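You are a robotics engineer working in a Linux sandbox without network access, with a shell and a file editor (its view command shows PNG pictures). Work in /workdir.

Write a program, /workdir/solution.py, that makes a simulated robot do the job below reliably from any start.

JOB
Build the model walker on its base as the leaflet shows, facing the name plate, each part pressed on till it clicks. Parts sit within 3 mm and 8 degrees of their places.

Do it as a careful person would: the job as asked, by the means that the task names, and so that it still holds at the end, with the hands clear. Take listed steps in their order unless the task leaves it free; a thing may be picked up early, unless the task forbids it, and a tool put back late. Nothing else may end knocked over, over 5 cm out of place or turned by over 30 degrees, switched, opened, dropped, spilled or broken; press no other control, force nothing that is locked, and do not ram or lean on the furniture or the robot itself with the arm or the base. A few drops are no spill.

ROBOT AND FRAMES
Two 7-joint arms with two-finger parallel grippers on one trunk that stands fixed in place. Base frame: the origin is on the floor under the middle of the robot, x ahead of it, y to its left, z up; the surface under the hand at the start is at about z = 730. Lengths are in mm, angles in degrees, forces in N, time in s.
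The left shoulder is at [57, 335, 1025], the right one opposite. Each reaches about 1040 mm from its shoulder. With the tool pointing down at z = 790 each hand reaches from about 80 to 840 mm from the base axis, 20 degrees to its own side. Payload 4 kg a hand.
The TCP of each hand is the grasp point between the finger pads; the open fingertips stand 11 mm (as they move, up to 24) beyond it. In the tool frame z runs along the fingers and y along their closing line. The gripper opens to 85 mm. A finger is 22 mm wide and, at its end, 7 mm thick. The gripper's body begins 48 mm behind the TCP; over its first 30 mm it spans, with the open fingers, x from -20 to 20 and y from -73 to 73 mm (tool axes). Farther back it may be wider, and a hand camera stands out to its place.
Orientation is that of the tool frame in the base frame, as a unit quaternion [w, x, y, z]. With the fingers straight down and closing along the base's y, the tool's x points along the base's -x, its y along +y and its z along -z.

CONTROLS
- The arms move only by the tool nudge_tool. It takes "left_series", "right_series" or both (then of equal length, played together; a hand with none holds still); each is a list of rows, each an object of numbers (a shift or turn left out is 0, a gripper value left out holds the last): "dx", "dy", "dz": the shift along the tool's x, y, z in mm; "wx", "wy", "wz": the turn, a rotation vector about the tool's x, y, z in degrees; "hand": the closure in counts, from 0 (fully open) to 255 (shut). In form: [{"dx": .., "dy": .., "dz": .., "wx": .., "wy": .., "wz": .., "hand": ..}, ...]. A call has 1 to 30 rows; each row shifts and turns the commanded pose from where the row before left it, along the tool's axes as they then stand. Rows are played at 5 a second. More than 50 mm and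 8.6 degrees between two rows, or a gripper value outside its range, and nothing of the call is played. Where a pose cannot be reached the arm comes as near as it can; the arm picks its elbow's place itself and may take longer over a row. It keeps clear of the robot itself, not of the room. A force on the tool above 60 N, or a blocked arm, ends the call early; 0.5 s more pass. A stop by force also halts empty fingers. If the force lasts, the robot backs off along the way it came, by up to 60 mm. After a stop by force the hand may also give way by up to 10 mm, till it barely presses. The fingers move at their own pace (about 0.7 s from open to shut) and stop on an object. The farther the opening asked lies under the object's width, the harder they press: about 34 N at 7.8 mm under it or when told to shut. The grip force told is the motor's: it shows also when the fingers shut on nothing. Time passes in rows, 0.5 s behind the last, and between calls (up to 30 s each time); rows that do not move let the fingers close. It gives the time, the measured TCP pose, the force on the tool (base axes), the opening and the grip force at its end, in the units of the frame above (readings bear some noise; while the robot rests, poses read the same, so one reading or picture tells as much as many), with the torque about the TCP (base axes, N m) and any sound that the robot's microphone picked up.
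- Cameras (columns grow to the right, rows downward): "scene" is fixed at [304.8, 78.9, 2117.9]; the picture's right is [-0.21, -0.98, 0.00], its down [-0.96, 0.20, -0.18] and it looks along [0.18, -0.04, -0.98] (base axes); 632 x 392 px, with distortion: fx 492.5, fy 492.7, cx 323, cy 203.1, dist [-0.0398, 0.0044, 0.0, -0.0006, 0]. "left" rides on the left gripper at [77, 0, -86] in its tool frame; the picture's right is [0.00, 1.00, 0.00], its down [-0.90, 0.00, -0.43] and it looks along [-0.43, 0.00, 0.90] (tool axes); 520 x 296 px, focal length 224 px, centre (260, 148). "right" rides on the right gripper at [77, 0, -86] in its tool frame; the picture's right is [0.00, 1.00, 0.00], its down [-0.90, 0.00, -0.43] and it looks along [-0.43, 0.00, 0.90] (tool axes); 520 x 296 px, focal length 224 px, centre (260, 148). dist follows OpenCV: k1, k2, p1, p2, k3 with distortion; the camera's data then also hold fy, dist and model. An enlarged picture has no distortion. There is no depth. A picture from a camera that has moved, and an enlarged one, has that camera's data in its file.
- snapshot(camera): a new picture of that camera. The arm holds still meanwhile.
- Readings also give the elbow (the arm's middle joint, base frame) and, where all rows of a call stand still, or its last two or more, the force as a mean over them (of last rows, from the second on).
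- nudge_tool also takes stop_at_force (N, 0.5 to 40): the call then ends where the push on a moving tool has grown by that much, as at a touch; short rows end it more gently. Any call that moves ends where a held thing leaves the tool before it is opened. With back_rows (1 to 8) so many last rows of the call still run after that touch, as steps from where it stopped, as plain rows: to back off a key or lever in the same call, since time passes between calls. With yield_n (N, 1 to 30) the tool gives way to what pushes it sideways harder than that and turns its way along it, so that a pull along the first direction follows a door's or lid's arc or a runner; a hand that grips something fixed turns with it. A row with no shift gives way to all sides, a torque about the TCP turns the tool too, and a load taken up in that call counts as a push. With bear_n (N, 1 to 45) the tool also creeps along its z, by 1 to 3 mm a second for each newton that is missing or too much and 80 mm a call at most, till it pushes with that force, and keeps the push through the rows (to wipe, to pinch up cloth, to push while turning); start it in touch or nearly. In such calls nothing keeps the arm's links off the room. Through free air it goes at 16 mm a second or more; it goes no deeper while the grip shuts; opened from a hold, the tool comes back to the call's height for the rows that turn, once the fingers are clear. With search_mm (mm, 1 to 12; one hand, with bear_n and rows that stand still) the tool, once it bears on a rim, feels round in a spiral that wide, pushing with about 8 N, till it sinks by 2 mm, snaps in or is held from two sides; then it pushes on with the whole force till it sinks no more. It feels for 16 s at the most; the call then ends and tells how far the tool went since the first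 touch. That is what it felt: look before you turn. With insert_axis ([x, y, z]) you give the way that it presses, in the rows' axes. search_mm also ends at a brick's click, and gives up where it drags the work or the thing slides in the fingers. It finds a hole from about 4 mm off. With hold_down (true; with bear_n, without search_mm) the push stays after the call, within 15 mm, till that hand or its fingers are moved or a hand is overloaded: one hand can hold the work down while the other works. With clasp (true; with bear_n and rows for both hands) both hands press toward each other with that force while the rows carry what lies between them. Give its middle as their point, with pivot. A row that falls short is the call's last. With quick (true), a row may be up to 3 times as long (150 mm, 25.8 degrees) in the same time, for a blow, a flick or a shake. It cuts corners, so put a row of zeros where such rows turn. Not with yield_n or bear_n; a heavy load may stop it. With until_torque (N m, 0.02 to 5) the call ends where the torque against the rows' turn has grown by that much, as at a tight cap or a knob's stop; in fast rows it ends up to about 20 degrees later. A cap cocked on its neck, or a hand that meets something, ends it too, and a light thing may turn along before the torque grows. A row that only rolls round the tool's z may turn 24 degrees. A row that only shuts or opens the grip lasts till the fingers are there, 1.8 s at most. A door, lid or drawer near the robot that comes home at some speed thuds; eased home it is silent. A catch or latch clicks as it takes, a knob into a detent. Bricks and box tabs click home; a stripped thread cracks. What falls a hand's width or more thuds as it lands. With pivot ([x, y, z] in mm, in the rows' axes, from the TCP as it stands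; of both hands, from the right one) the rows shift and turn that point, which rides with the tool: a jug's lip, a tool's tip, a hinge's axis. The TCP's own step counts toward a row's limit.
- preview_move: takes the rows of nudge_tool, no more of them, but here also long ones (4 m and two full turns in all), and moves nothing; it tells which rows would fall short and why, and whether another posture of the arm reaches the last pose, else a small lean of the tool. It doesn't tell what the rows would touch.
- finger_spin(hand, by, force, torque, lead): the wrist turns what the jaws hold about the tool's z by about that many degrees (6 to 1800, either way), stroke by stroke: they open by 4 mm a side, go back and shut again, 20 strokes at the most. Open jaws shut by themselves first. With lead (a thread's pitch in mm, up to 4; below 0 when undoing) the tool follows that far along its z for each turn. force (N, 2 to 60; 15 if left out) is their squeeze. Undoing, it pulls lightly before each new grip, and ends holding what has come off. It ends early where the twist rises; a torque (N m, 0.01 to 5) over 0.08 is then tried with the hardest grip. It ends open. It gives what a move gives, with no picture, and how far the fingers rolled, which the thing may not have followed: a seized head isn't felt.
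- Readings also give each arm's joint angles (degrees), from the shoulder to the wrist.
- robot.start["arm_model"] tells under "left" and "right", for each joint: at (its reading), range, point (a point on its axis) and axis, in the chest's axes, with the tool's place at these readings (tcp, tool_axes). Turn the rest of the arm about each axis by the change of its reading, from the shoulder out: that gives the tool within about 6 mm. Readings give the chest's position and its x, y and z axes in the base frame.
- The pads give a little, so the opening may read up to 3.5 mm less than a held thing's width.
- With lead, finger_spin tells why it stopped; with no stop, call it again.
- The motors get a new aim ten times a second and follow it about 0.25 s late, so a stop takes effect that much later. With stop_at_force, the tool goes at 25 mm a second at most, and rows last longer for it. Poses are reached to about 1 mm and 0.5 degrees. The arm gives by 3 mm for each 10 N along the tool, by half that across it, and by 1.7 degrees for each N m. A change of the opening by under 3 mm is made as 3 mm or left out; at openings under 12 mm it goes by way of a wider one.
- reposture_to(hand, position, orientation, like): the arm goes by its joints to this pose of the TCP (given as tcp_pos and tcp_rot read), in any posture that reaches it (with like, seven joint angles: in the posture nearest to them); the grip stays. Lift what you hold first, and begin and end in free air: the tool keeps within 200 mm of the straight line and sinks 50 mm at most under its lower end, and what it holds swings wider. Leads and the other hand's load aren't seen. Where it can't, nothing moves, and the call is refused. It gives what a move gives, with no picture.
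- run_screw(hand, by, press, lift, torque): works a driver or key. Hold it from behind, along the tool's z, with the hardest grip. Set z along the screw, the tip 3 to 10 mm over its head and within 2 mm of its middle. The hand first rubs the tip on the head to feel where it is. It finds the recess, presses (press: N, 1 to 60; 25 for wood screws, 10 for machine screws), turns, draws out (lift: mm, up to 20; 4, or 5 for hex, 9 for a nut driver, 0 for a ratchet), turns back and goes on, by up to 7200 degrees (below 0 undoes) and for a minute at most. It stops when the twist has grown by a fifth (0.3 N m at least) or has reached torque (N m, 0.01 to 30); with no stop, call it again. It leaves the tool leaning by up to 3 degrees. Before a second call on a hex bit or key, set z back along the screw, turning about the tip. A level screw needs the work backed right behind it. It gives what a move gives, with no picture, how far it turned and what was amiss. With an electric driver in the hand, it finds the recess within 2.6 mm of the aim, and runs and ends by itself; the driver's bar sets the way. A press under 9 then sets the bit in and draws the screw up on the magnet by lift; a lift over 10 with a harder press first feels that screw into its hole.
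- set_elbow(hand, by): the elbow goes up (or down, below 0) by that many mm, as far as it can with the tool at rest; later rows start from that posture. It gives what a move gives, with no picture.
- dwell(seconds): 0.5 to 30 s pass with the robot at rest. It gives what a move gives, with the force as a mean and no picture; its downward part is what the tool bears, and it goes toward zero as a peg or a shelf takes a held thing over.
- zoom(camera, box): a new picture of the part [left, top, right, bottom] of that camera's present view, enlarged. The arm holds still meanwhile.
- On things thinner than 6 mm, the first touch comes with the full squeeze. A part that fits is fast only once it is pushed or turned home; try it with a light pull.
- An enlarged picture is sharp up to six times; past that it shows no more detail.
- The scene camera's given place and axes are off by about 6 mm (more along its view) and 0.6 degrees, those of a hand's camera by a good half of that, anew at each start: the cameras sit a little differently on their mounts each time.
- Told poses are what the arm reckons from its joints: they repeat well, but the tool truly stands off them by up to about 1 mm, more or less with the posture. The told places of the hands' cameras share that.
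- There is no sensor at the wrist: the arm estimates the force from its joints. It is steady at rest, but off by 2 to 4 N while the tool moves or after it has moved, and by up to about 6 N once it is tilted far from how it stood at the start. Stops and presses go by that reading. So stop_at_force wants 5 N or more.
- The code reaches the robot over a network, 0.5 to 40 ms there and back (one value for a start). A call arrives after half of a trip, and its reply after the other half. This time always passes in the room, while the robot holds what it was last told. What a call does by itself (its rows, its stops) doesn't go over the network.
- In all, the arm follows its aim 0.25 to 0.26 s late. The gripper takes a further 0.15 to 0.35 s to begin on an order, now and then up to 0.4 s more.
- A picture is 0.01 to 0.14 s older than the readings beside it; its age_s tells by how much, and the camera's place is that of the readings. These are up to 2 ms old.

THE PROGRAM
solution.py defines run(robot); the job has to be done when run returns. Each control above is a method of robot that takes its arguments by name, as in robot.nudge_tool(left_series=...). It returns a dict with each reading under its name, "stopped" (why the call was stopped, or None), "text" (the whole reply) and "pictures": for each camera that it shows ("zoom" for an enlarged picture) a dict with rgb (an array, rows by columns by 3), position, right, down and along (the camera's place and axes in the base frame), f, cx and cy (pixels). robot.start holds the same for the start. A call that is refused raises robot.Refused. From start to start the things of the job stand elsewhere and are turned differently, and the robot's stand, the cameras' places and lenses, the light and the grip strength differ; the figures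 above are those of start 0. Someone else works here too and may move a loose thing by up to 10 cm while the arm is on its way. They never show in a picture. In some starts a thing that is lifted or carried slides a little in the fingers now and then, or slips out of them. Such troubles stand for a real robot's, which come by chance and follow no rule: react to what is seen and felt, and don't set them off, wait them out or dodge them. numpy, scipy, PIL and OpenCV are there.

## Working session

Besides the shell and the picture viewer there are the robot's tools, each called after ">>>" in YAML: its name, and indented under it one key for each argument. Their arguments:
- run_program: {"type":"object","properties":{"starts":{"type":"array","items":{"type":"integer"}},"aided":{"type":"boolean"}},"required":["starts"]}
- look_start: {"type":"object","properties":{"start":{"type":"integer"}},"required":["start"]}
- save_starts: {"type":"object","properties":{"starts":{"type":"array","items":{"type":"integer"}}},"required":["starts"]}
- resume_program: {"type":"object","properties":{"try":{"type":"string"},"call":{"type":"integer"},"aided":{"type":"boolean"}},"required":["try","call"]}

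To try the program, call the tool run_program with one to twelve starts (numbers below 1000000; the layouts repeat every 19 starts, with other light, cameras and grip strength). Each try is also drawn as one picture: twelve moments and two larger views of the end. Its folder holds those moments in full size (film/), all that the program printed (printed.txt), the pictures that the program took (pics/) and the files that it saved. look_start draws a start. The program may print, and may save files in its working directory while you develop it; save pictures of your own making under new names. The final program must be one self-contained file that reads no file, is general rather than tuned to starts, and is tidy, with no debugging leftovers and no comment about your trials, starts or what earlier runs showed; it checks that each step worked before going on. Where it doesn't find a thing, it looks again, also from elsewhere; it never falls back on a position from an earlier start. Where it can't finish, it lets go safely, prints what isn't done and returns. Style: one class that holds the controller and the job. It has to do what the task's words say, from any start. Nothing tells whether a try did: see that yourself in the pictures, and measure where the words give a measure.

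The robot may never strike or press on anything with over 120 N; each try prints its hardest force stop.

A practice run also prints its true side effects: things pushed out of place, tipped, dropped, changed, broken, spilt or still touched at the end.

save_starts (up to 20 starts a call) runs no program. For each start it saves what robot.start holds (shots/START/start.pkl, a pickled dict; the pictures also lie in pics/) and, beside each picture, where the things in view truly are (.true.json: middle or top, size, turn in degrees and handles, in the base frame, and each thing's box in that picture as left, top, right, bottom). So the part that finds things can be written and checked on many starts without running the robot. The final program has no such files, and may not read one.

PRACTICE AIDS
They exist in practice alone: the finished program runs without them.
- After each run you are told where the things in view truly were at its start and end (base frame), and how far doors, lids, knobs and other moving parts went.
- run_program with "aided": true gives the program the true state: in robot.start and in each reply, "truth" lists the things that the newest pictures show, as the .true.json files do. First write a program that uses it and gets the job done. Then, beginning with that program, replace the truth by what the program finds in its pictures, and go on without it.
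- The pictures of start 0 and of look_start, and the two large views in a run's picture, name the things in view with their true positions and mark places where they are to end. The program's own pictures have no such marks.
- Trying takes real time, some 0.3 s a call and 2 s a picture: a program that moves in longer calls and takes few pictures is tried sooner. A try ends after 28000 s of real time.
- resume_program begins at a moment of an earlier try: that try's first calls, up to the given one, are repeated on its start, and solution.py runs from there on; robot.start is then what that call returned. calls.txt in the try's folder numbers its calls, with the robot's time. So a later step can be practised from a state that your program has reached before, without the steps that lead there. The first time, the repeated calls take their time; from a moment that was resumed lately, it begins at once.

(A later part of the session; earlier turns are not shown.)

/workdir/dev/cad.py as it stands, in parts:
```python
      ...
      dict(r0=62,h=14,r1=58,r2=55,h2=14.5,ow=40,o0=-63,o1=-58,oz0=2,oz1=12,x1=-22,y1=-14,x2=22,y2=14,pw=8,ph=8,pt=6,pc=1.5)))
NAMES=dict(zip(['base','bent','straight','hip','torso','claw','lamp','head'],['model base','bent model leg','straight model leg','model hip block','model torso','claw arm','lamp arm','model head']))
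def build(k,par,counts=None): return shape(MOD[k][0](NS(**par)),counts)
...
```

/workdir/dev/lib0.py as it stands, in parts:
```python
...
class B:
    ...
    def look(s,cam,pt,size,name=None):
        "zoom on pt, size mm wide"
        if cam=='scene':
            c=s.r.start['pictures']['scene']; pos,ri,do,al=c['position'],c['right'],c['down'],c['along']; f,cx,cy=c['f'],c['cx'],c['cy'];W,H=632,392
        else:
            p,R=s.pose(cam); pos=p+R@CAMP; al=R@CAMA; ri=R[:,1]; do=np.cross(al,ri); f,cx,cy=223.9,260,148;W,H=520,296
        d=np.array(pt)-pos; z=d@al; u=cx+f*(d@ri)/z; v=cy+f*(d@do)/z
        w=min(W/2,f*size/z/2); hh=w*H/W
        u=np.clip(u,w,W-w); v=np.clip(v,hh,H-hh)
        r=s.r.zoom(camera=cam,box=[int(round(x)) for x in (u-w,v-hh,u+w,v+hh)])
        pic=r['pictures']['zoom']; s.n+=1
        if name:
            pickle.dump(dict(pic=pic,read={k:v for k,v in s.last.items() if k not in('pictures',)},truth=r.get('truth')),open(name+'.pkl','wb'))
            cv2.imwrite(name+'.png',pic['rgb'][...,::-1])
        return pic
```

View /tmp/m.png

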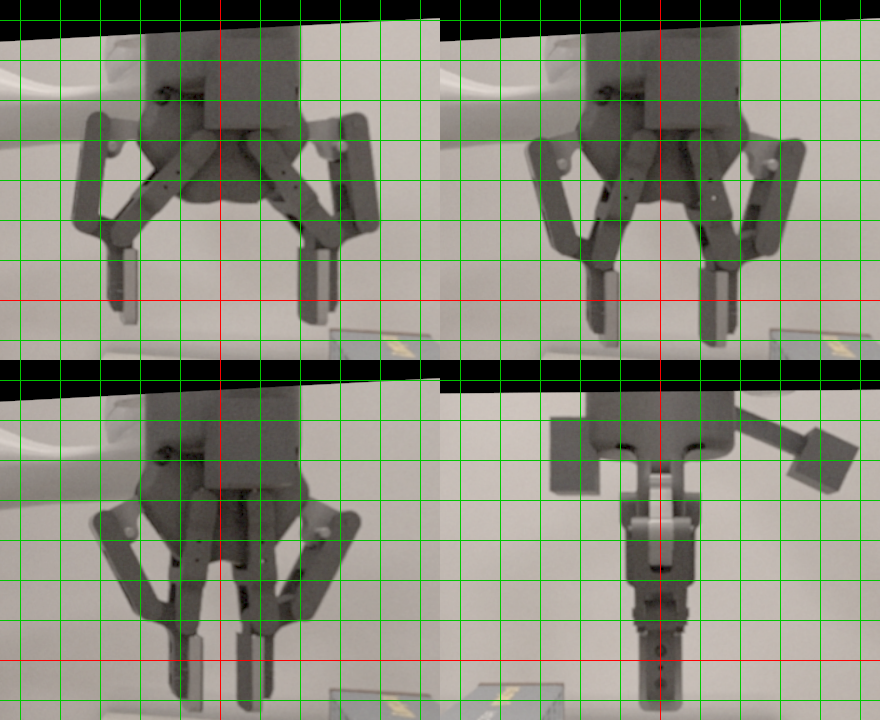

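```bash
cd /workdir/dev; mkdir -p src; cat > src/a_geometry.py <<'E'
"""Build the model walker on its base: legs, hip, torso, arms and head, each pressed on till it clicks.

The parts are known by their shapes. They are found in the pictures by their outlines and then measured
by fitting their edges. A planner picks hand and grip, and sets a part down in between where no single
grip suits both the way it lies and its seat. Poses are 4 x 4 matrices, in mm; angles are in degrees.
"""
from types import SimpleNamespace as Record

import cv2
import numpy as np
from numpy.linalg import inv, norm
from scipy.spatial import ConvexHull
from scipy.spatial.transform import Rotation

TABLE = 730.0
HANDS = ("left", "right")


# ---------------------------------------------------------------- poses

def unit(v):
    return v / (norm(v, axis=-1, keepdims=True) + 1e-12)


def dot(a, b):
    return (a * b).sum(-1)


def frame(place=(0, 0, 0), axes=np.eye(3)):
    pose = np.eye(4)
    pose[:3, :3], pose[:3, 3] = axes, place
    return pose


def shift(x=0.0, y=0.0, z=0.0):
    return frame((x, y, z))


def turn(axis, angle):
    return frame(axes=Rotation.from_euler(axis, angle, degrees=True).as_matrix())


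def twist(step):
    """The pose made by a shift and a rotation vector."""
    return frame(step[:3], Rotation.from_rotvec(step[3:], degrees=True).as_matrix())


def untwist(pose):
    return np.r_[pose[:3, 3], Rotation.from_matrix(pose[:3, :3]).as_rotvec(degrees=True)]


def swing(a, b):
    """The least rotation that takes direction a to direction b."""
    return frame(axes=Rotation.align_vectors([b], [a])[0].as_matrix())


def apply(pose, points):
    return np.asarray(points) @ np.swapaxes(pose[..., :3, :3], -1, -2) + (
        pose[..., None, :3, 3] if pose.ndim > 2 else pose[:3, 3])


def apart(a, b, point=(0, 0, 0)):
    """How far two poses differ: mm at the given point, and degrees."""
    return norm(apply(a, point) - apply(b, point)), norm(untwist(inv(a) @ b)[3:])


def line(a, b, stride=30.0, swerve=8.0):
    """Poses in even steps from a (left out) to b."""
    step = untwist(inv(a) @ b)
    count = int(max(norm(step[:3]) / stride, norm(step[3:]) / swerve)) + 1
    return [a @ twist(step * (i + 1) / count) for i in range(count)]


# ---------------------------------------------------------------- shapes

BACKGROUND, TAN, ORANGE, TEAL, DARK, SOIL, YELLOW, BLACK, HOLLOW, FINGER = range(10)
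RGB = np.array([[82, 82, 82], [190, 158, 100], [190, 85, 36], [25, 110, 135], [55, 55, 55], [172, 128, 80],
                [160, 135, 30], [25, 25, 25], [70, 55, 30], [40, 40, 40]], float)


def solid(colour, rings, bevel=0.0):
    """A convex body whose corners lie on rings of equal length."""
    count, size = np.shape(rings)[:2]
    corners = np.array(rings, float).reshape(-1, 3)
    faces = [[r * size + i, r * size + (i + 1) % size, (r + 1) * size + (i + 1) % size, (r + 1) * size + i]
             for r in range(count - 1) for i in range(size)]
    faces += [list(range(size)), list(range((count - 1) * size, count * size))]
    middle = corners.mean(0)
    centres = np.array([corners[f].mean(0) for f in faces])
    normals = unit(np.array([np.cross(corners[f[len(f) // 2]] - corners[f[0]],
                                      corners[f[-(len(f) // 4)]] - corners[f[len(f) // 4]]) for f in faces]))
    normals *= np.sign(dot(centres - middle, normals))[:, None]
    sides = {}
    for number, face in enumerate(faces):
        for ends in zip(face, face[1:] + face[:1]):
            sides.setdefault(tuple(sorted(ends)), []).append(number)
    return Record(colour=colour, corners=corners, faces=faces, normals=normals, offsets=dot(normals, centres),
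                  edges=np.array([[*ends, *pair] for ends, pair in sides.items()]), bevel=bevel, trim=False,
                  middle=middle, radius=norm(corners - middle, axis=1).max())


def loft(colour, *levels, bevel=0.0):
    """A body through level rectangles, each given as z, middle x, middle y, width and depth."""
    return solid(colour, [[[x + a * w / 2, y + b * d / 2, z] for a, b in ((-1, -1), (1, -1), (1, 1), (-1, 1))]
                          for z, x, y, w, d in levels], bevel)


def box(colour, xs, ys, zs, bevel=1.0):
    return loft(colour, *[(z, np.mean(xs), np.mean(ys), np.ptp(xs), np.ptp(ys)) for z in zs], bevel=bevel)


def drum(colour, axis, centre, *levels, sides=12):
    """A round body along axis 0, 1 or 2; each level is a place on that axis and a radius."""
    angles = np.arange(sides) * 2 * np.pi / sides
    return solid(colour, [np.roll(np.c_[centre[0] + r * np.cos(angles), centre[1] + r * np.sin(angles),
                                        np.full(sides, at)], axis + 1, 1) for at, r in levels])


def peg(x, y, z, width=8.0, height=9.0):
    return loft(DARK, (z, x, y, width, width), (z + height - 2, x, y, width, width),
                (z + height, x, y, width - 2.3, width - 2.3))


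def trim(body):
    """Mark a body as ornament: it is seen, but bears nothing."""
    body.trim = True
    return body


def socket(x, width):
    return trim(box(HOLLOW, (x - width / 2, x + width / 2), (-width / 2, width / 2), (-0.03, 0.7), 0))


def skin_of(bodies, pitch=1.0):
    """Points all over the outside of the bodies, and their colours."""
    points, colours = [], []
    for body in bodies:
        for face, normal in zip(body.faces, body.normals):
            ring = body.corners[face]
            first = unit(ring[1] - ring[0])
            axes = np.array([first, np.cross(normal, first)])
            flat = (ring - ring[0]) @ axes.T
            ticks = [np.linspace(low, high, int((high - low) / pitch) + 2)
                     for low, high in zip(flat.min(0), flat.max(0))]
            grid = ring[0] + np.stack(np.meshgrid(*ticks), -1).reshape(-1, 2) @ axes
            grid = grid[(grid @ body.normals.T - body.offsets).max(1) < 0.3]
            points.append(grid)
            colours.append(np.full(len(grid), body.colour))
    points, colours = np.vstack(points), np.concatenate(colours)
    outside = np.all([(points @ b.normals.T - b.offsets).max(1) > -0.02 - 0.3 * (colours == b.colour)
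                      for b in bodies], 0)
    return points[outside], colours[outside]


def edges_of(bodies, pitch=1.7):
    """Samples along all edges: the axis of the rounding, its way, both faces' normals and its radius."""
    rows = []
    for body in bodies:
        for a, b, left, right in body.edges:
            start, span = body.corners[a], body.corners[b] - body.corners[a]
            one, two = body.normals[left], body.normals[right]
            count = max(1, int((norm(span) - 2 * body.bevel) / pitch))
            core = start + np.outer(np.arange(1, count + 1) / (count + 1), span)
            core -= body.bevel * (one + two) / (1 + one @ two)
            rows.append(np.c_[core, np.tile(np.r_[unit(span), one, two, body.bevel], (count, 1))])
    return np.vstack(rows)


def rests_of(corners, centre):
    """The ways a shape lies stably on a level top at z = 0, with its centre over the origin."""
    found = []
    for up in -ConvexHull(corners).equations[:, :3]:
        pose = swing(up, (0, 0, 1)) @ frame(-centre)
        points = apply(pose, corners)
        low = points[:, 2].min()
        foot = cv2.convexHull(points[points[:, 2] < low + 0.4, :2].astype(np.float32))
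        found.append((cv2.pointPolygonTest(foot, (0, 0), True), shift(z=-low) @ pose))
    rests = []
    for margin, pose in sorted(found, key=lambda item: -item[0]):
        if margin > 0.5 and all(pose[2, :3] @ other[2, :3] < 0.985 for other in rests):
            rests.append(pose)
    return rests


def part(bodies, seat=(0, 0, 0), parents=(), pinches=(), laid=(0, 0, 1), hover=(0, 0, 16), peg_height=9.0):
    """A part of the kit, with its origin at the mouth of its socket and the walker's axes.

    seat: its origin on the finished walker; parents: the parts it is pressed onto; pinches: pairs of
    faces to hold it by, as axis, middle and width; laid: the side that is up when it is laid out;
    hover: where it waits, from its seat, before it is pressed on.
    """
    firm = [body for body in bodies if not body.trim]
    corners = np.vstack([body.corners for body in firm])
    centre = np.average([body.middle for body in firm], 0, [ConvexHull(body.corners).volume for body in firm])
    rests = sorted(rests_of(corners, centre), key=lambda rest: -rest[2, :3] @ laid)
    skin, colours = skin_of(bodies)
    return Record(bodies=bodies, corners=corners, centre=centre, rests=rests, skin=skin, colours=colours,
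                  shell=skin_of(firm)[0], edges=edges_of(bodies), radius=norm(corners - centre, axis=1).max(),
                  seat=shift(*seat), parents=parents, pinches=pinches, hover=shift(*hover), peg_height=peg_height)


def leg(seat, knee, top, *extra):
    bodies = [box(TAN, (-11.9, 11.9), (-12, 19.2), (0, 13)),
              solid(DARK, [[[-w, y, 0], [w, y, 0], [w, y, h], [-w, y, h]]
                           for w, y, h in ((11.9, -12, 13), (11.7, -22.8, 3.9))]),
              loft(TAN, (13, 0, 2.1, 13, 14), (38.1, 0, knee, 15.9, 19), bevel=0.2),
              loft(TAN, (38.1, 0, knee, 12.7, 14.1), (60.1, 0, top, 16, 17.6), bevel=0.2),
              box(DARK, (-8.5, 8.5), (top - 9, top + 9), (60.1, 70.2)), peg(0, top, 70.2),
              trim(drum(DARK, 0, (2, 16), (-7.6, 4.5), (7.6, 4.5))),
              trim(drum(DARK, 0, (knee, 38.2), (-8.7, 6), (8.7, 6))), socket(0, 10), *extra]
    return part(bodies, seat, ("base",), [("x", (0, top, 65), 17), ("y", (0, top, 65), 18)], laid=(1, 0, 0))


def arm(side, *tool):
    bodies = [box(ORANGE, (-7.05, 7.05), (-11, 11), (0, 14)),
              box(TAN, (side * 7.6, side * 20.8), (-8.1, 8.1), (-29, 11.8)),
              box(TAN, (side * 7.55, side * 26.55), (-28.1, 12.9), (-44.3, -28.3)),
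              trim(drum(DARK, 0, (0, 3.8), (side * 19.6, 5.5), (side * 21.6, 5.5))),
              trim(drum(DARK, 0, (3, -36.4), (side * 25.1, 5.5), (side * 27.1, 5.5))), socket(0, 8), *tool]
    pinches = [("y", (0, 0, 7), 22), ("x", (side * 6.9, 0, 6), 27.9), ("x", (side * 17, -8, -36), 19)]
    return part(bodies, (side * 32, 0, 128), ("torso", "hip"), pinches, laid=(1, 0, 0),
                hover=(side * 12, 0, 15), peg_height=7.0)


def kit():
    """The parts in the leaflet's order. The walker faces -y, where the base has its name plate."""
    return {
        "base": part([drum(BLACK, 2, (0, 0), (0, 62.3), (13, 58), sides=48),
                      drum(SOIL, 2, (0, 0), (12, 56), (14, 56), sides=48),
                      box(ORANGE, (-20.2, 20.2), (-62.9, -57.9), (1.8, 12), 0.5),
                      peg(-21, -12, 14, 7.8, 8.8), peg(21, 12, 14, 7.8, 8.8)]),
        "bent leg": leg((-21, -12, 14), -8.1, 11.9, box(ORANGE, (-7.1, 7.1), (-20.2, -16.1), (32.1, 45.1))),
        "straight leg": leg((21, 12, 14), -5, -12),
        "hip": part([box(TAN, (-31.1, 31.1), (-12, 12), (0, 16)), box(ORANGE, (-10, 10), (-15.6, -12), (1.2, 15.2)),
                     peg(0, 0, 16, 10), socket(-21, 10), socket(21, 10)],
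                    (0, 0, 84), ("bent leg", "straight leg"), [("y", (0, -1.8, 8), 27.6), ("x", (0, 0, 8), 62.2)]),
        "torso": part([box(DARK, (-16.1, 16.1), (-12.7, 12.7), (0, 12.2)),
                       loft(TAN, (12.2, 0, 0, 38.9, 30.3), (20.6, 0, -1.6, 48.2, 35.3), (35.9, 0, -1.6, 48.2, 35.3),
                            (42, 0, 0.8, 42.7, 30.7), bevel=1),
                       box(DARK, (-15, 15), (16, 23.8), (13.9, 38)), peg(0, 0, 42),
                       trim(box(ORANGE, (-20.1, 4.8), (-19.3, -18.3), (21.4, 34.5), 0)),
                       *[box(DARK, (side * 23, side * 38.1), (-8, 8), (18, 28)) for side in (-1, 1)],
                       *[peg(side * 32, 0, 28, 6, 7) for side in (-1, 1)], socket(0, 12)],
                      (0, 0, 100), ("hip", "bent leg", "straight leg"),
                      [("y", (0, 2.3, 28), 43.1), ("x", (0, 0, 23), 76.2)]),
        "claw arm": arm(-1, *[box(DARK, (x - 2, x + 2), (-42.2, -28.1), (-41.1, -31.4), 0.5) for x in (-23.7, -10.4)]),
        "lamp arm": arm(1, drum(DARK, 1, (-36.3, 17.05), (-36.8, 6.5), (-28.1, 6.1)),
                        trim(drum(YELLOW, 1, (-36.3, 17.05), (-37.1, 6.2), (-36.8, 6.2)))),
        "head": part([box(TAN, (-13, 13), (-13, 13), (0, 13.3)),
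                      loft(TAN, (13.3, 0, 0, 26, 26), (21, 0, 1.9, 20.6, 18.7), bevel=1),
                      box(TEAL, (-10.5, 10.5), (-15, -13), (4.4, 11.4), 0.7), socket(0, 10)],
                     (0, 0, 142), ("torso", "claw arm", "lamp arm"), [("x", (0, 0, 7), 26), ("y", (0, -1, 8), 28)]),
    }


def joined(parts):
    """The shape of the given parts on their seats."""
    bodies = []
    for piece in parts:
        place = piece.seat[:3, 3]
        bodies += [Record(**{**vars(body), "corners": body.corners + place, "middle": body.middle + place,
                             "offsets": body.offsets + body.normals @ place}) for body in piece.bodies]
    whole = {key: np.vstack([apply(piece.seat, getattr(piece, key)) for piece in parts])
             for key in ("corners", "skin", "shell")}
    return Record(bodies=bodies, edges=edges_of(bodies), centre=parts[-1].seat[:3, 3] * (0, 0, 1),
                  colours=np.concatenate([piece.colours for piece in parts]), rests=[np.eye(4)], **whole)


E
cat > src/b_vision.py <<'E'
# ---------------------------------------------------------------- seeing

OPPONENT = np.array([[0.117, 0.117, 0.117], [0.7, 0, -0.7], [0.4, -0.8, 0.4]])
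TINTS = np.zeros((len(RGB), 3), np.float32)
TINTS[[TAN, SOIL, YELLOW], 0], TINTS[ORANGE, 1], TINTS[TEAL, 2] = 1, 1.4, 1.8
ON_TABLE = np.array([20, 20, 0.7, 0.7, 0.7, 20])
IN_FINGERS = np.array([4, 0.8, 4, 1.2, 10, 1.2])
ANYHOW = np.array([10, 10, 4, 12, 12, 20])


def white_balance(rgb):
    """Gains that make the picture's dull mid-tones grey."""
    pixels = cv2.blur(rgb.astype(np.float32), (3, 3)).reshape(-1, 3)
    gains = np.ones(3)
    for spread in (0.14, 0.07, 0.04):
        share = pixels * gains / ((pixels * gains).sum(1, keepdims=True) + 1)
        dull = (np.ptp(share, axis=1) < spread) & (pixels.mean(1) > 35) & (pixels.max(1) < 240)
        if dull.sum() > 500:
            grey = np.median(pixels[dull] / pixels[dull].mean(1, keepdims=True), 0)
            gains = 1 / grey
    return gains


def camera_pose(picture):
    u, _, v = np.linalg.svd(np.array([picture["right"], picture["down"], picture["along"]]).T)
    return frame(picture["position"], u @ v)


def develop(picture, gains, correction):
    """A view: the camera's pose and lens, opponent colours for edges, and how tan, orange and teal each pixel is."""
    rgb = cv2.GaussianBlur(picture["rgb"].astype(np.float32), (0, 0), 0.8) * gains.astype(np.float32)
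    red, green, blue = np.moveaxis(rgb / (rgb.sum(2, keepdims=True) + 25), 2, 0)
    warm = np.clip((red - blue - 0.07) / 0.06, 0, 1)
    orange = np.clip((red - green - 0.17) / 0.07, 0, 1)
    teal = np.clip((blue - red - 0.05) / 0.08, 0, 1) * (blue > 0.9 * green)
    tints = np.dstack([warm * (1 - orange), warm * orange, teal]) * TINTS.max(0)
    return Record(pose=camera_pose(picture) @ correction, f=picture["f"], tints=tints.astype(np.float32),
                  middle=np.array([picture["cx"], picture["cy"]]) - 0.5, size=np.array(rgb.shape[1::-1]),
                  shades=(rgb @ OPPONENT.T).astype(np.float32), hiding=[])


def project(view, points):
    local = apply(inv(view.pose), points)
    return local[..., :2] / np.maximum(local[..., 2:], 1) * view.f + view.middle


def rays_through(view, pixels):
    flat = (pixels - view.middle) / view.f
    return unit(np.concatenate([flat, np.ones(flat.shape[:-1] + (1,))], -1)) @ view.pose[:3, :3].T


def sample(image, pixels):
    return cv2.remap(image, pixels.astype(np.float32), None, cv2.INTER_LINEAR)


def in_picture(view, pixels, border=0):
    return ((pixels >= border) & (pixels <= view.size - 1 - border)).all(-1)


def cast(things, eye, rays, inset=0.0):
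    """For each ray the depth, the colour and the number of the first of the things (shape, pose) that it meets."""
    depth, colour, owner = np.full(len(rays), np.inf), np.zeros(len(rays), int), np.full(len(rays), -1)
    for number, (shape, pose) in enumerate(things):
        origin, ways = apply(inv(pose), eye), rays @ pose[:3, :3]
        for body in shape.bodies:
            to = body.middle - origin
            near = np.nonzero(to @ to - (ways @ to) ** 2 < body.radius ** 2)[0]
            slope = ways[near] @ body.normals.T + 1e-12
            at = (body.offsets - inset - body.normals @ origin) / slope
            enter, leave = np.where(slope < 0, at, -np.inf).max(1), np.where(slope > 0, at, np.inf).min(1)
            hit = (enter < leave) & (enter > 0) & (enter < depth[near])
            depth[near[hit]], colour[near[hit]], owner[near[hit]] = enter[hit], body.colour, number
    return depth, colour, owner


def visible_edges(view, shape, pose, others):
    """The shape's edge samples that the view shows, in the shape's frame, with the colour step due across each."""
    eye = view.pose[:3, 3]
    core, along, one, two, bevel = np.split(shape.edges, [3, 6, 9, 12], 1)
    sight = core - apply(inv(pose), eye)
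    front_one, front_two = dot(sight, one) < 0, dot(sight, two) < 0
    across = unit(np.cross(sight, along))
    across *= np.sign(dot(across, one + two))[:, None]
    rim = front_one ^ front_two
    points = core + bevel * np.where(rim[:, None], across, unit(one + two))
    keep = rim | (front_one & front_two & (dot(one, two) < 0.9))
    keep &= in_picture(view, project(view, apply(pose, points)), 5) & (abs(dot(unit(sight), along)) < 0.97)
    points, across, along = points[keep], across[keep], along[keep]
    things = [(shape, pose), *others, *view.hiding]
    sight = apply(pose, points) - eye
    keep = cast(things, eye, unit(sight), 0.3)[0] > norm(sight, axis=1) - 0.5
    points, across, along = points[keep], across[keep], along[keep]
    inner, outer = [cast(things, eye, unit(apply(pose, points + side * across) - eye))[1] for side in (-0.8, 0.8)]
    keep = (inner != FINGER) & (outer != FINGER)
    step = (RGB[outer] - RGB[inner])[keep] @ OPPONENT.T
    coloured = norm(step[:, 1:], axis=1) > 20
    return Record(points=points[keep], across=across[keep], along=along[keep], step=unit(step), coloured=coloured,
                  worth=np.where(coloured, 1, np.where(inner == outer, 0.3, 0.5)[keep]))


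def match_edges(view, edges, pose, reach):
    """For each edge sample: its place, its cross direction, how far across it the picture's edge lies, and a weight."""
    points, across, along = apply(pose, edges.points), edges.across @ pose[:3, :3].T, edges.along @ pose[:3, :3].T
    pixel = apply(inv(view.pose), points)[:, 2].mean() / view.f
    half = int(max(2, reach / pixel))
    ticks = np.arange(-half - 2, half + 3) * pixel
    probes = points[:, None] + across[:, None] * ticks[:, None]
    profile = np.mean([sample(view.shades, project(view, probes + side * along[:, None]))
                       for side in (-0.6, 0, 0.6)], 0)
    slope = (profile[:, 2:] - profile[:, :-2]) / 2
    answer = np.where(edges.coloured[:, None], dot(slope, edges.step[:, None]), 2 * abs(slope[..., 0]))
    before, here, after = answer[:, :-2], answer[:, 1:-1], answer[:, 2:]
    peaks = np.where((here >= after) & (here > before), here, 0) * np.exp(-(ticks[2:-2] / (half * pixel)) ** 2)
    best = np.arange(len(points)), peaks.argmax(1)
    bend = np.minimum(before[best] - 2 * here[best] + after[best], -1e-6)
    offset = ticks[2:-2][best[1]] + pixel * np.clip((before[best] - after[best]) / (2 * bend), -0.5, 0.5)
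    strength = np.clip((here[best] - 0.7) / np.where(edges.coloured, 3.5, 2.5), 0, 1) * (peaks[best] > 0)
    return points, across, offset, edges.worth * strength


def lever(axes, points, across):
    """How far a small twist about the given axes moves the points along their cross directions."""
    across = across @ axes[:3, :3]
    return np.c_[across, np.radians(np.cross(apply(inv(axes), points), across))]


def fit(views, shape, pose, spread, axes=np.eye(4), others=(), reaches=(4, 2, 1), mount=None):
    """Refine a pose by the edges in the views; return it with the share of edges that then agree.

    spread is how far the given pose may be off, along and about the given axes. With mount, how far
    the camera's place on the hand may be off, that place is refined too and written into the views.
    """
    axes = frame(apply(pose, shape.centre), axes[:3, :3])
    first, cameras, total, agree = pose, [view.pose for view in views], np.zeros(12), 0.0
    prior = 1 / np.r_[spread, np.full(6, 1e-4) if mount is None else mount] ** 2
    for reach in reaches:
        seen = [visible_edges(view, shape, pose, others) for view in views]
        if min(len(edges.points) for edges in seen) < 12:
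            return pose, 0.0
        for _ in range(3):
            matrix, vector, shares = np.diag(prior), -prior * total, []
            for view, edges in zip(views, seen):
                points, across, offset, weight = match_edges(view, edges, pose, reach)
                shares.append((weight * np.exp(-(offset / 0.6) ** 2)).sum() / edges.worth.sum())
                weight = weight / (1 + (offset / (0.3 * reach)) ** 2) / (0.4 * reach) ** 2
                rows = np.c_[lever(axes, points, across), -lever(view.pose, points, across)]
                matrix, vector = matrix + rows.T @ (rows * weight[:, None]), vector + rows.T @ (weight * offset)
            total = total + np.linalg.solve(matrix, vector)
            pose, agree = axes @ twist(total[:6]) @ inv(axes) @ first, min(shares)
            if mount is not None:
                for view, camera in zip(views, cameras):
                    view.pose = camera @ twist(total[6:])
    return pose, agree


def overlap(view, shape, pose, others=()):
    """How well the colours in and closely round the shape agree with the view, from 0 to 1."""
    outline = project(view, apply(pose, shape.corners))
    low, high = outline.min(0), outline.max(0)
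    rim = 0.06 * (high - low).max()
    pixels = np.stack(np.meshgrid(*np.linspace(low - rim, high + rim, 72).T), -1)
    rays = rays_through(view, pixels).reshape(-1, 3)
    _, colour, owner = cast([(shape, pose), *others, *view.hiding], view.pose[:3, 3], rays)
    own = (owner == 0).reshape(72, 72)
    near = cv2.dilate(own.astype(np.uint8), np.ones((7, 7))).ravel() > 0
    counted = near & (colour != FINGER) & (colour != HOLLOW) & in_picture(view, pixels).ravel()
    counted &= (owner <= 0) | ~TINTS[colour].any(1)
    due, seen = TINTS[colour[counted]], sample(view.tints, pixels).reshape(-1, 3)[counted]
    return 2 * (due * seen).sum() / ((due ** 2).sum() + (seen ** 2).sum() + 30)


def level_grid(low, count, level, cell):
    xs, ys = np.meshgrid(low[0] + cell * np.arange(count[0]), low[1] + cell * np.arange(count[1]))
    return np.dstack([xs, ys, np.full_like(xs, level)])


def from_above(views, grid):
    """The views' tints on a level grid."""
    total, count = 0, 1e-6
    for view in views:
        pixels = project(view, grid)
        shown = in_picture(view, pixels)[..., None]
        total, count = total + sample(view.tints, pixels) * shown, count + shown
    return (total / count).astype(np.float32)


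def blobs(views, low, high, cell=2.0):
    """Middle and area of each coloured patch between two corners of the table."""
    grid = level_grid(low, (np.subtract(high, low) / cell).astype(int), TABLE + 15, cell)
    mask = (from_above(views, grid).sum(2) > 0.5).astype(np.uint8)
    _, _, stats, middles = cv2.connectedComponentsWithStats(cv2.morphologyEx(mask, cv2.MORPH_CLOSE, np.ones((5, 5))))
    return [(low + cell * middle, area * cell ** 2)
            for middle, area in zip(middles[1:], stats[1:, cv2.CC_STAT_AREA]) if area * cell ** 2 > 200]


def search(views, shape, rests, spot, radius, floor=TABLE, cell=1.5):
    """Poses of a shape near a spot whose outline suits views from one place: (score, pose), the best first."""
    eye, level, found = views[0].pose[:3, 3], floor + apply(rests[0], shape.centre)[2], []
    pad = int(radius / cell)
    for rest in rests:
        order = np.argsort(apply(rest, shape.skin)[:, 2])
        poses = np.array([shift(*spot, floor) @ turn("z", yaw) @ rest for yaw in range(0, 360, 10)])
        sight = apply(poses, shape.skin[order]) - eye
        if sight[..., 2].max() > -15:
            continue
        flat = eye[:2] + sight[..., :2] * (level - eye[2]) / sight[..., 2:]
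        low = flat.min((0, 1)) - 4 * cell
        cells = np.rint((flat - low) / cell).astype(int)
        count = cells.max((0, 1)) + 5
        image = from_above(views, level_grid(low - pad * cell, count + 2 * pad, level, cell))
        energy, scores = (image ** 2).sum(2), []
        for pose, (columns, rows) in zip(poses, np.swapaxes(cells, 1, 2)):
            colours = np.zeros(count[::-1], np.uint8)
            colours[rows, columns] = shape.colours[order]
            colours = np.where(colours, colours, cv2.morphologyEx(colours, cv2.MORPH_CLOSE, np.ones((3, 3))))
            due = cv2.GaussianBlur(TINTS[colours], (0, 0), 0.6)
            near = cv2.dilate((colours > 0).astype(np.float32), np.ones((7, 7)))
            score = 2 * cv2.matchTemplate(image, due, cv2.TM_CCORR) / (
                (due ** 2).sum() + cv2.matchTemplate(energy, near, cv2.TM_CCORR))
            _, best, _, place = cv2.minMaxLoc(score)
            scores.append((best, shift(*(np.array(place) - pad) * cell) @ pose))
        found += [scores[i] for i in range(len(scores)) if scores[i - 2][0] <= scores[i - 1][0] <= scores[i][0]
                  >= scores[(i + 1) % len(scores)][0] or scores[i - 1][0] <= scores[i][0]
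                  >= scores[(i + 1) % len(scores)][0]]
    return sorted(found, key=lambda item: -item[0])


E
python3 - <<'E'
import re
s=open('/workdir/dev/src/b_vision.py').read()
a=s.index("        found += [scores[i] for i in range(len(scores)) if scores[i - 2]"); b=s.index("    return sorted(found, key=lambda item: -item[0])")
s=s[:a]+"        found += [scores[i - 1] for i in range(len(scores)) if scores[i - 2][0] <= scores[i - 1][0] >= scores[i][0]]\n"+s[b:]
open('/workdir/dev/src/b_vision.py','w').write(s)
import time,numpy as np
np.set_printoptions(precision=2,suppress=True,linewidth=160)
exec(open('/workdir/dev/src/a_geometry.py').read()+s)
t=time.time(); K=kit(); print(time.time()-t)
for n,p in K.items(): print(n,len(p.skin),len(p.edges),p.centre,[tuple(r[2,:3].round(2).tolist()) for r in p.rests])
import json
print({json.load(open(f'/workdir/shots/{s}/pics/000_scene.true.json'))['things'][0]['foot_top_z'][0] for s in range(19)})
E
cat > e7.py <<'E'
def run(robot):
    b=B(robot)
    rows={}
    for h,sg in(('left',1),('right',-1)):
        p,R=b.pose(h); d=R.T@(np.array([350,450*sg,1050])-p)/10
        rows[h+'_series']=[dict(dx=float(d[0]),dy=float(d[1]),dz=float(d[2]))]*10
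    r=robot.nudge_tool(**rows); print(r['left_joint angles'],r['right_joint angles'],r['stopped'])
    c=robot.start['pictures']['scene']; out=[]
    for y in(-190,210):
        P=np.array([[x,y+dy,740] for x in(350,880) for dy in(-200,200)])-c['position']
        uv=np.c_[P@c['right'],P@c['down']]/(P@c['along'])[:,None]*c['f']+[c['cx'],c['cy']]
        lo,hi=np.maximum(uv.min(0),0),np.minimum(uv.max(0),[632,392])
        z=robot.zoom(camera='scene',box=[int(v) for v in(*lo,*hi)]); out.append(z); print(lo,hi,z['pictures']['zoom']['rgb'].shape,z['pictures']['zoom']['f'],list(z))
    pickle.dump(dict(start=robot.start,zooms=out),open('survey.pkl','wb'))
E
cat lib0.py kin0.py e7.py > ../solution.py
```

```text
0.4712679386138916
base 33117 1448 [-0.   -0.73  7.33] [(0.0, 0.0, 1.0), (0.0, 1.0, 0.0), (0.0, 0.0, -1.0)]
bent leg 12034 1016 [ 0.    0.67 27.31] [(1.0, 0.0, -0.06), (0.0, 0.0, 1.0), (0.0, -1.0, 0.03), (0.0, 1.0, -0.06), (-1.0, 0.0, -0.06)]
straight leg 11079 942 [ 0.   -3.69 26.98] [(1.0, 0.0, -0.06), (0.0, 0.0, 1.0), (0.0, -0.93, -0.36), (0.0, 1.0, -0.03), (-1.0, 0.0, -0.06)]
hip 8072 456 [ 0.   -0.54  8.45] [(0.0, 0.0, 1.0), (1.0, 0.0, 0.0), (0.0, -1.0, 0.0), (-1.0, 0.0, 0.0), (0.0, 1.0, 0.0), (0.0, -0.74, -0.67), (0.0, 0.64, -0.77), (-0.31, 0.0, -0.95), (0.31, 0.0, -0.95), (0.0, 0.0, -1.0)]
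torso 17247 1114 [ 0.    1.22 24.26] [(0.0, 0.0, 1.0), (-0.63, 0.0, 0.77), (0.63, 0.0, 0.77), (0.0, -0.78, 0.62), (0.0, 0.95, 0.3), (0.0, -1.0, 0.0), (1.0, 0.0, 0.0), (-1.0, 0.0, 0.0), (0.0, 1.0, 0.0), (0.0, 0.79, -0.61), (0.0, 0.61, -0.79), (0.0, -0.53, -0.85), (-0.44, 0.0, -0.9), (0.44, 0.0, -0.9), (0.0, 0.0, -1.0)]
claw arm 9964 616 [-13.34  -5.   -20.16] [(0.99, 0.0, -0.14), (0.26, 0.74, -0.62), (0.16, 0.0, -0.99), (0.0, -1.0, -0.04), (0.0, 0.0, 1.0), (0.0, 0.82, -0.57), (-0.95, 0.0, 0.31)]
lamp arm 9975 632 [ 13.33  -4.83 -20.13] [(0.95, 0.0, 0.31), (0.0, -1.0, -0.04), (0.0, 0.0, 1.0), (-0.16, 0.0, -0.99), (-0.26, 0.8, -0.54), (-0.99, 0.0, -0.14)]
head 5799 348 [ 0.   -0.02  9.86] [(0.0, 0.0, 1.0), (0.0, 0.91, 0.41), (-1.0, 0.0, 0.0), (0.0, -1.0, 0.0), (1.0, 0.0, 0.0), (0.0, 1.0, 0.0), (0.62, 0.78, -0.0), (-0.62, 0.78, -0.0), (-0.94, 0.0, -0.33), (0.94, 0.0, -0.33), (0.0, 0.79, -0.62), (0.0, 0.0, -1.0)]
{730.0}
```

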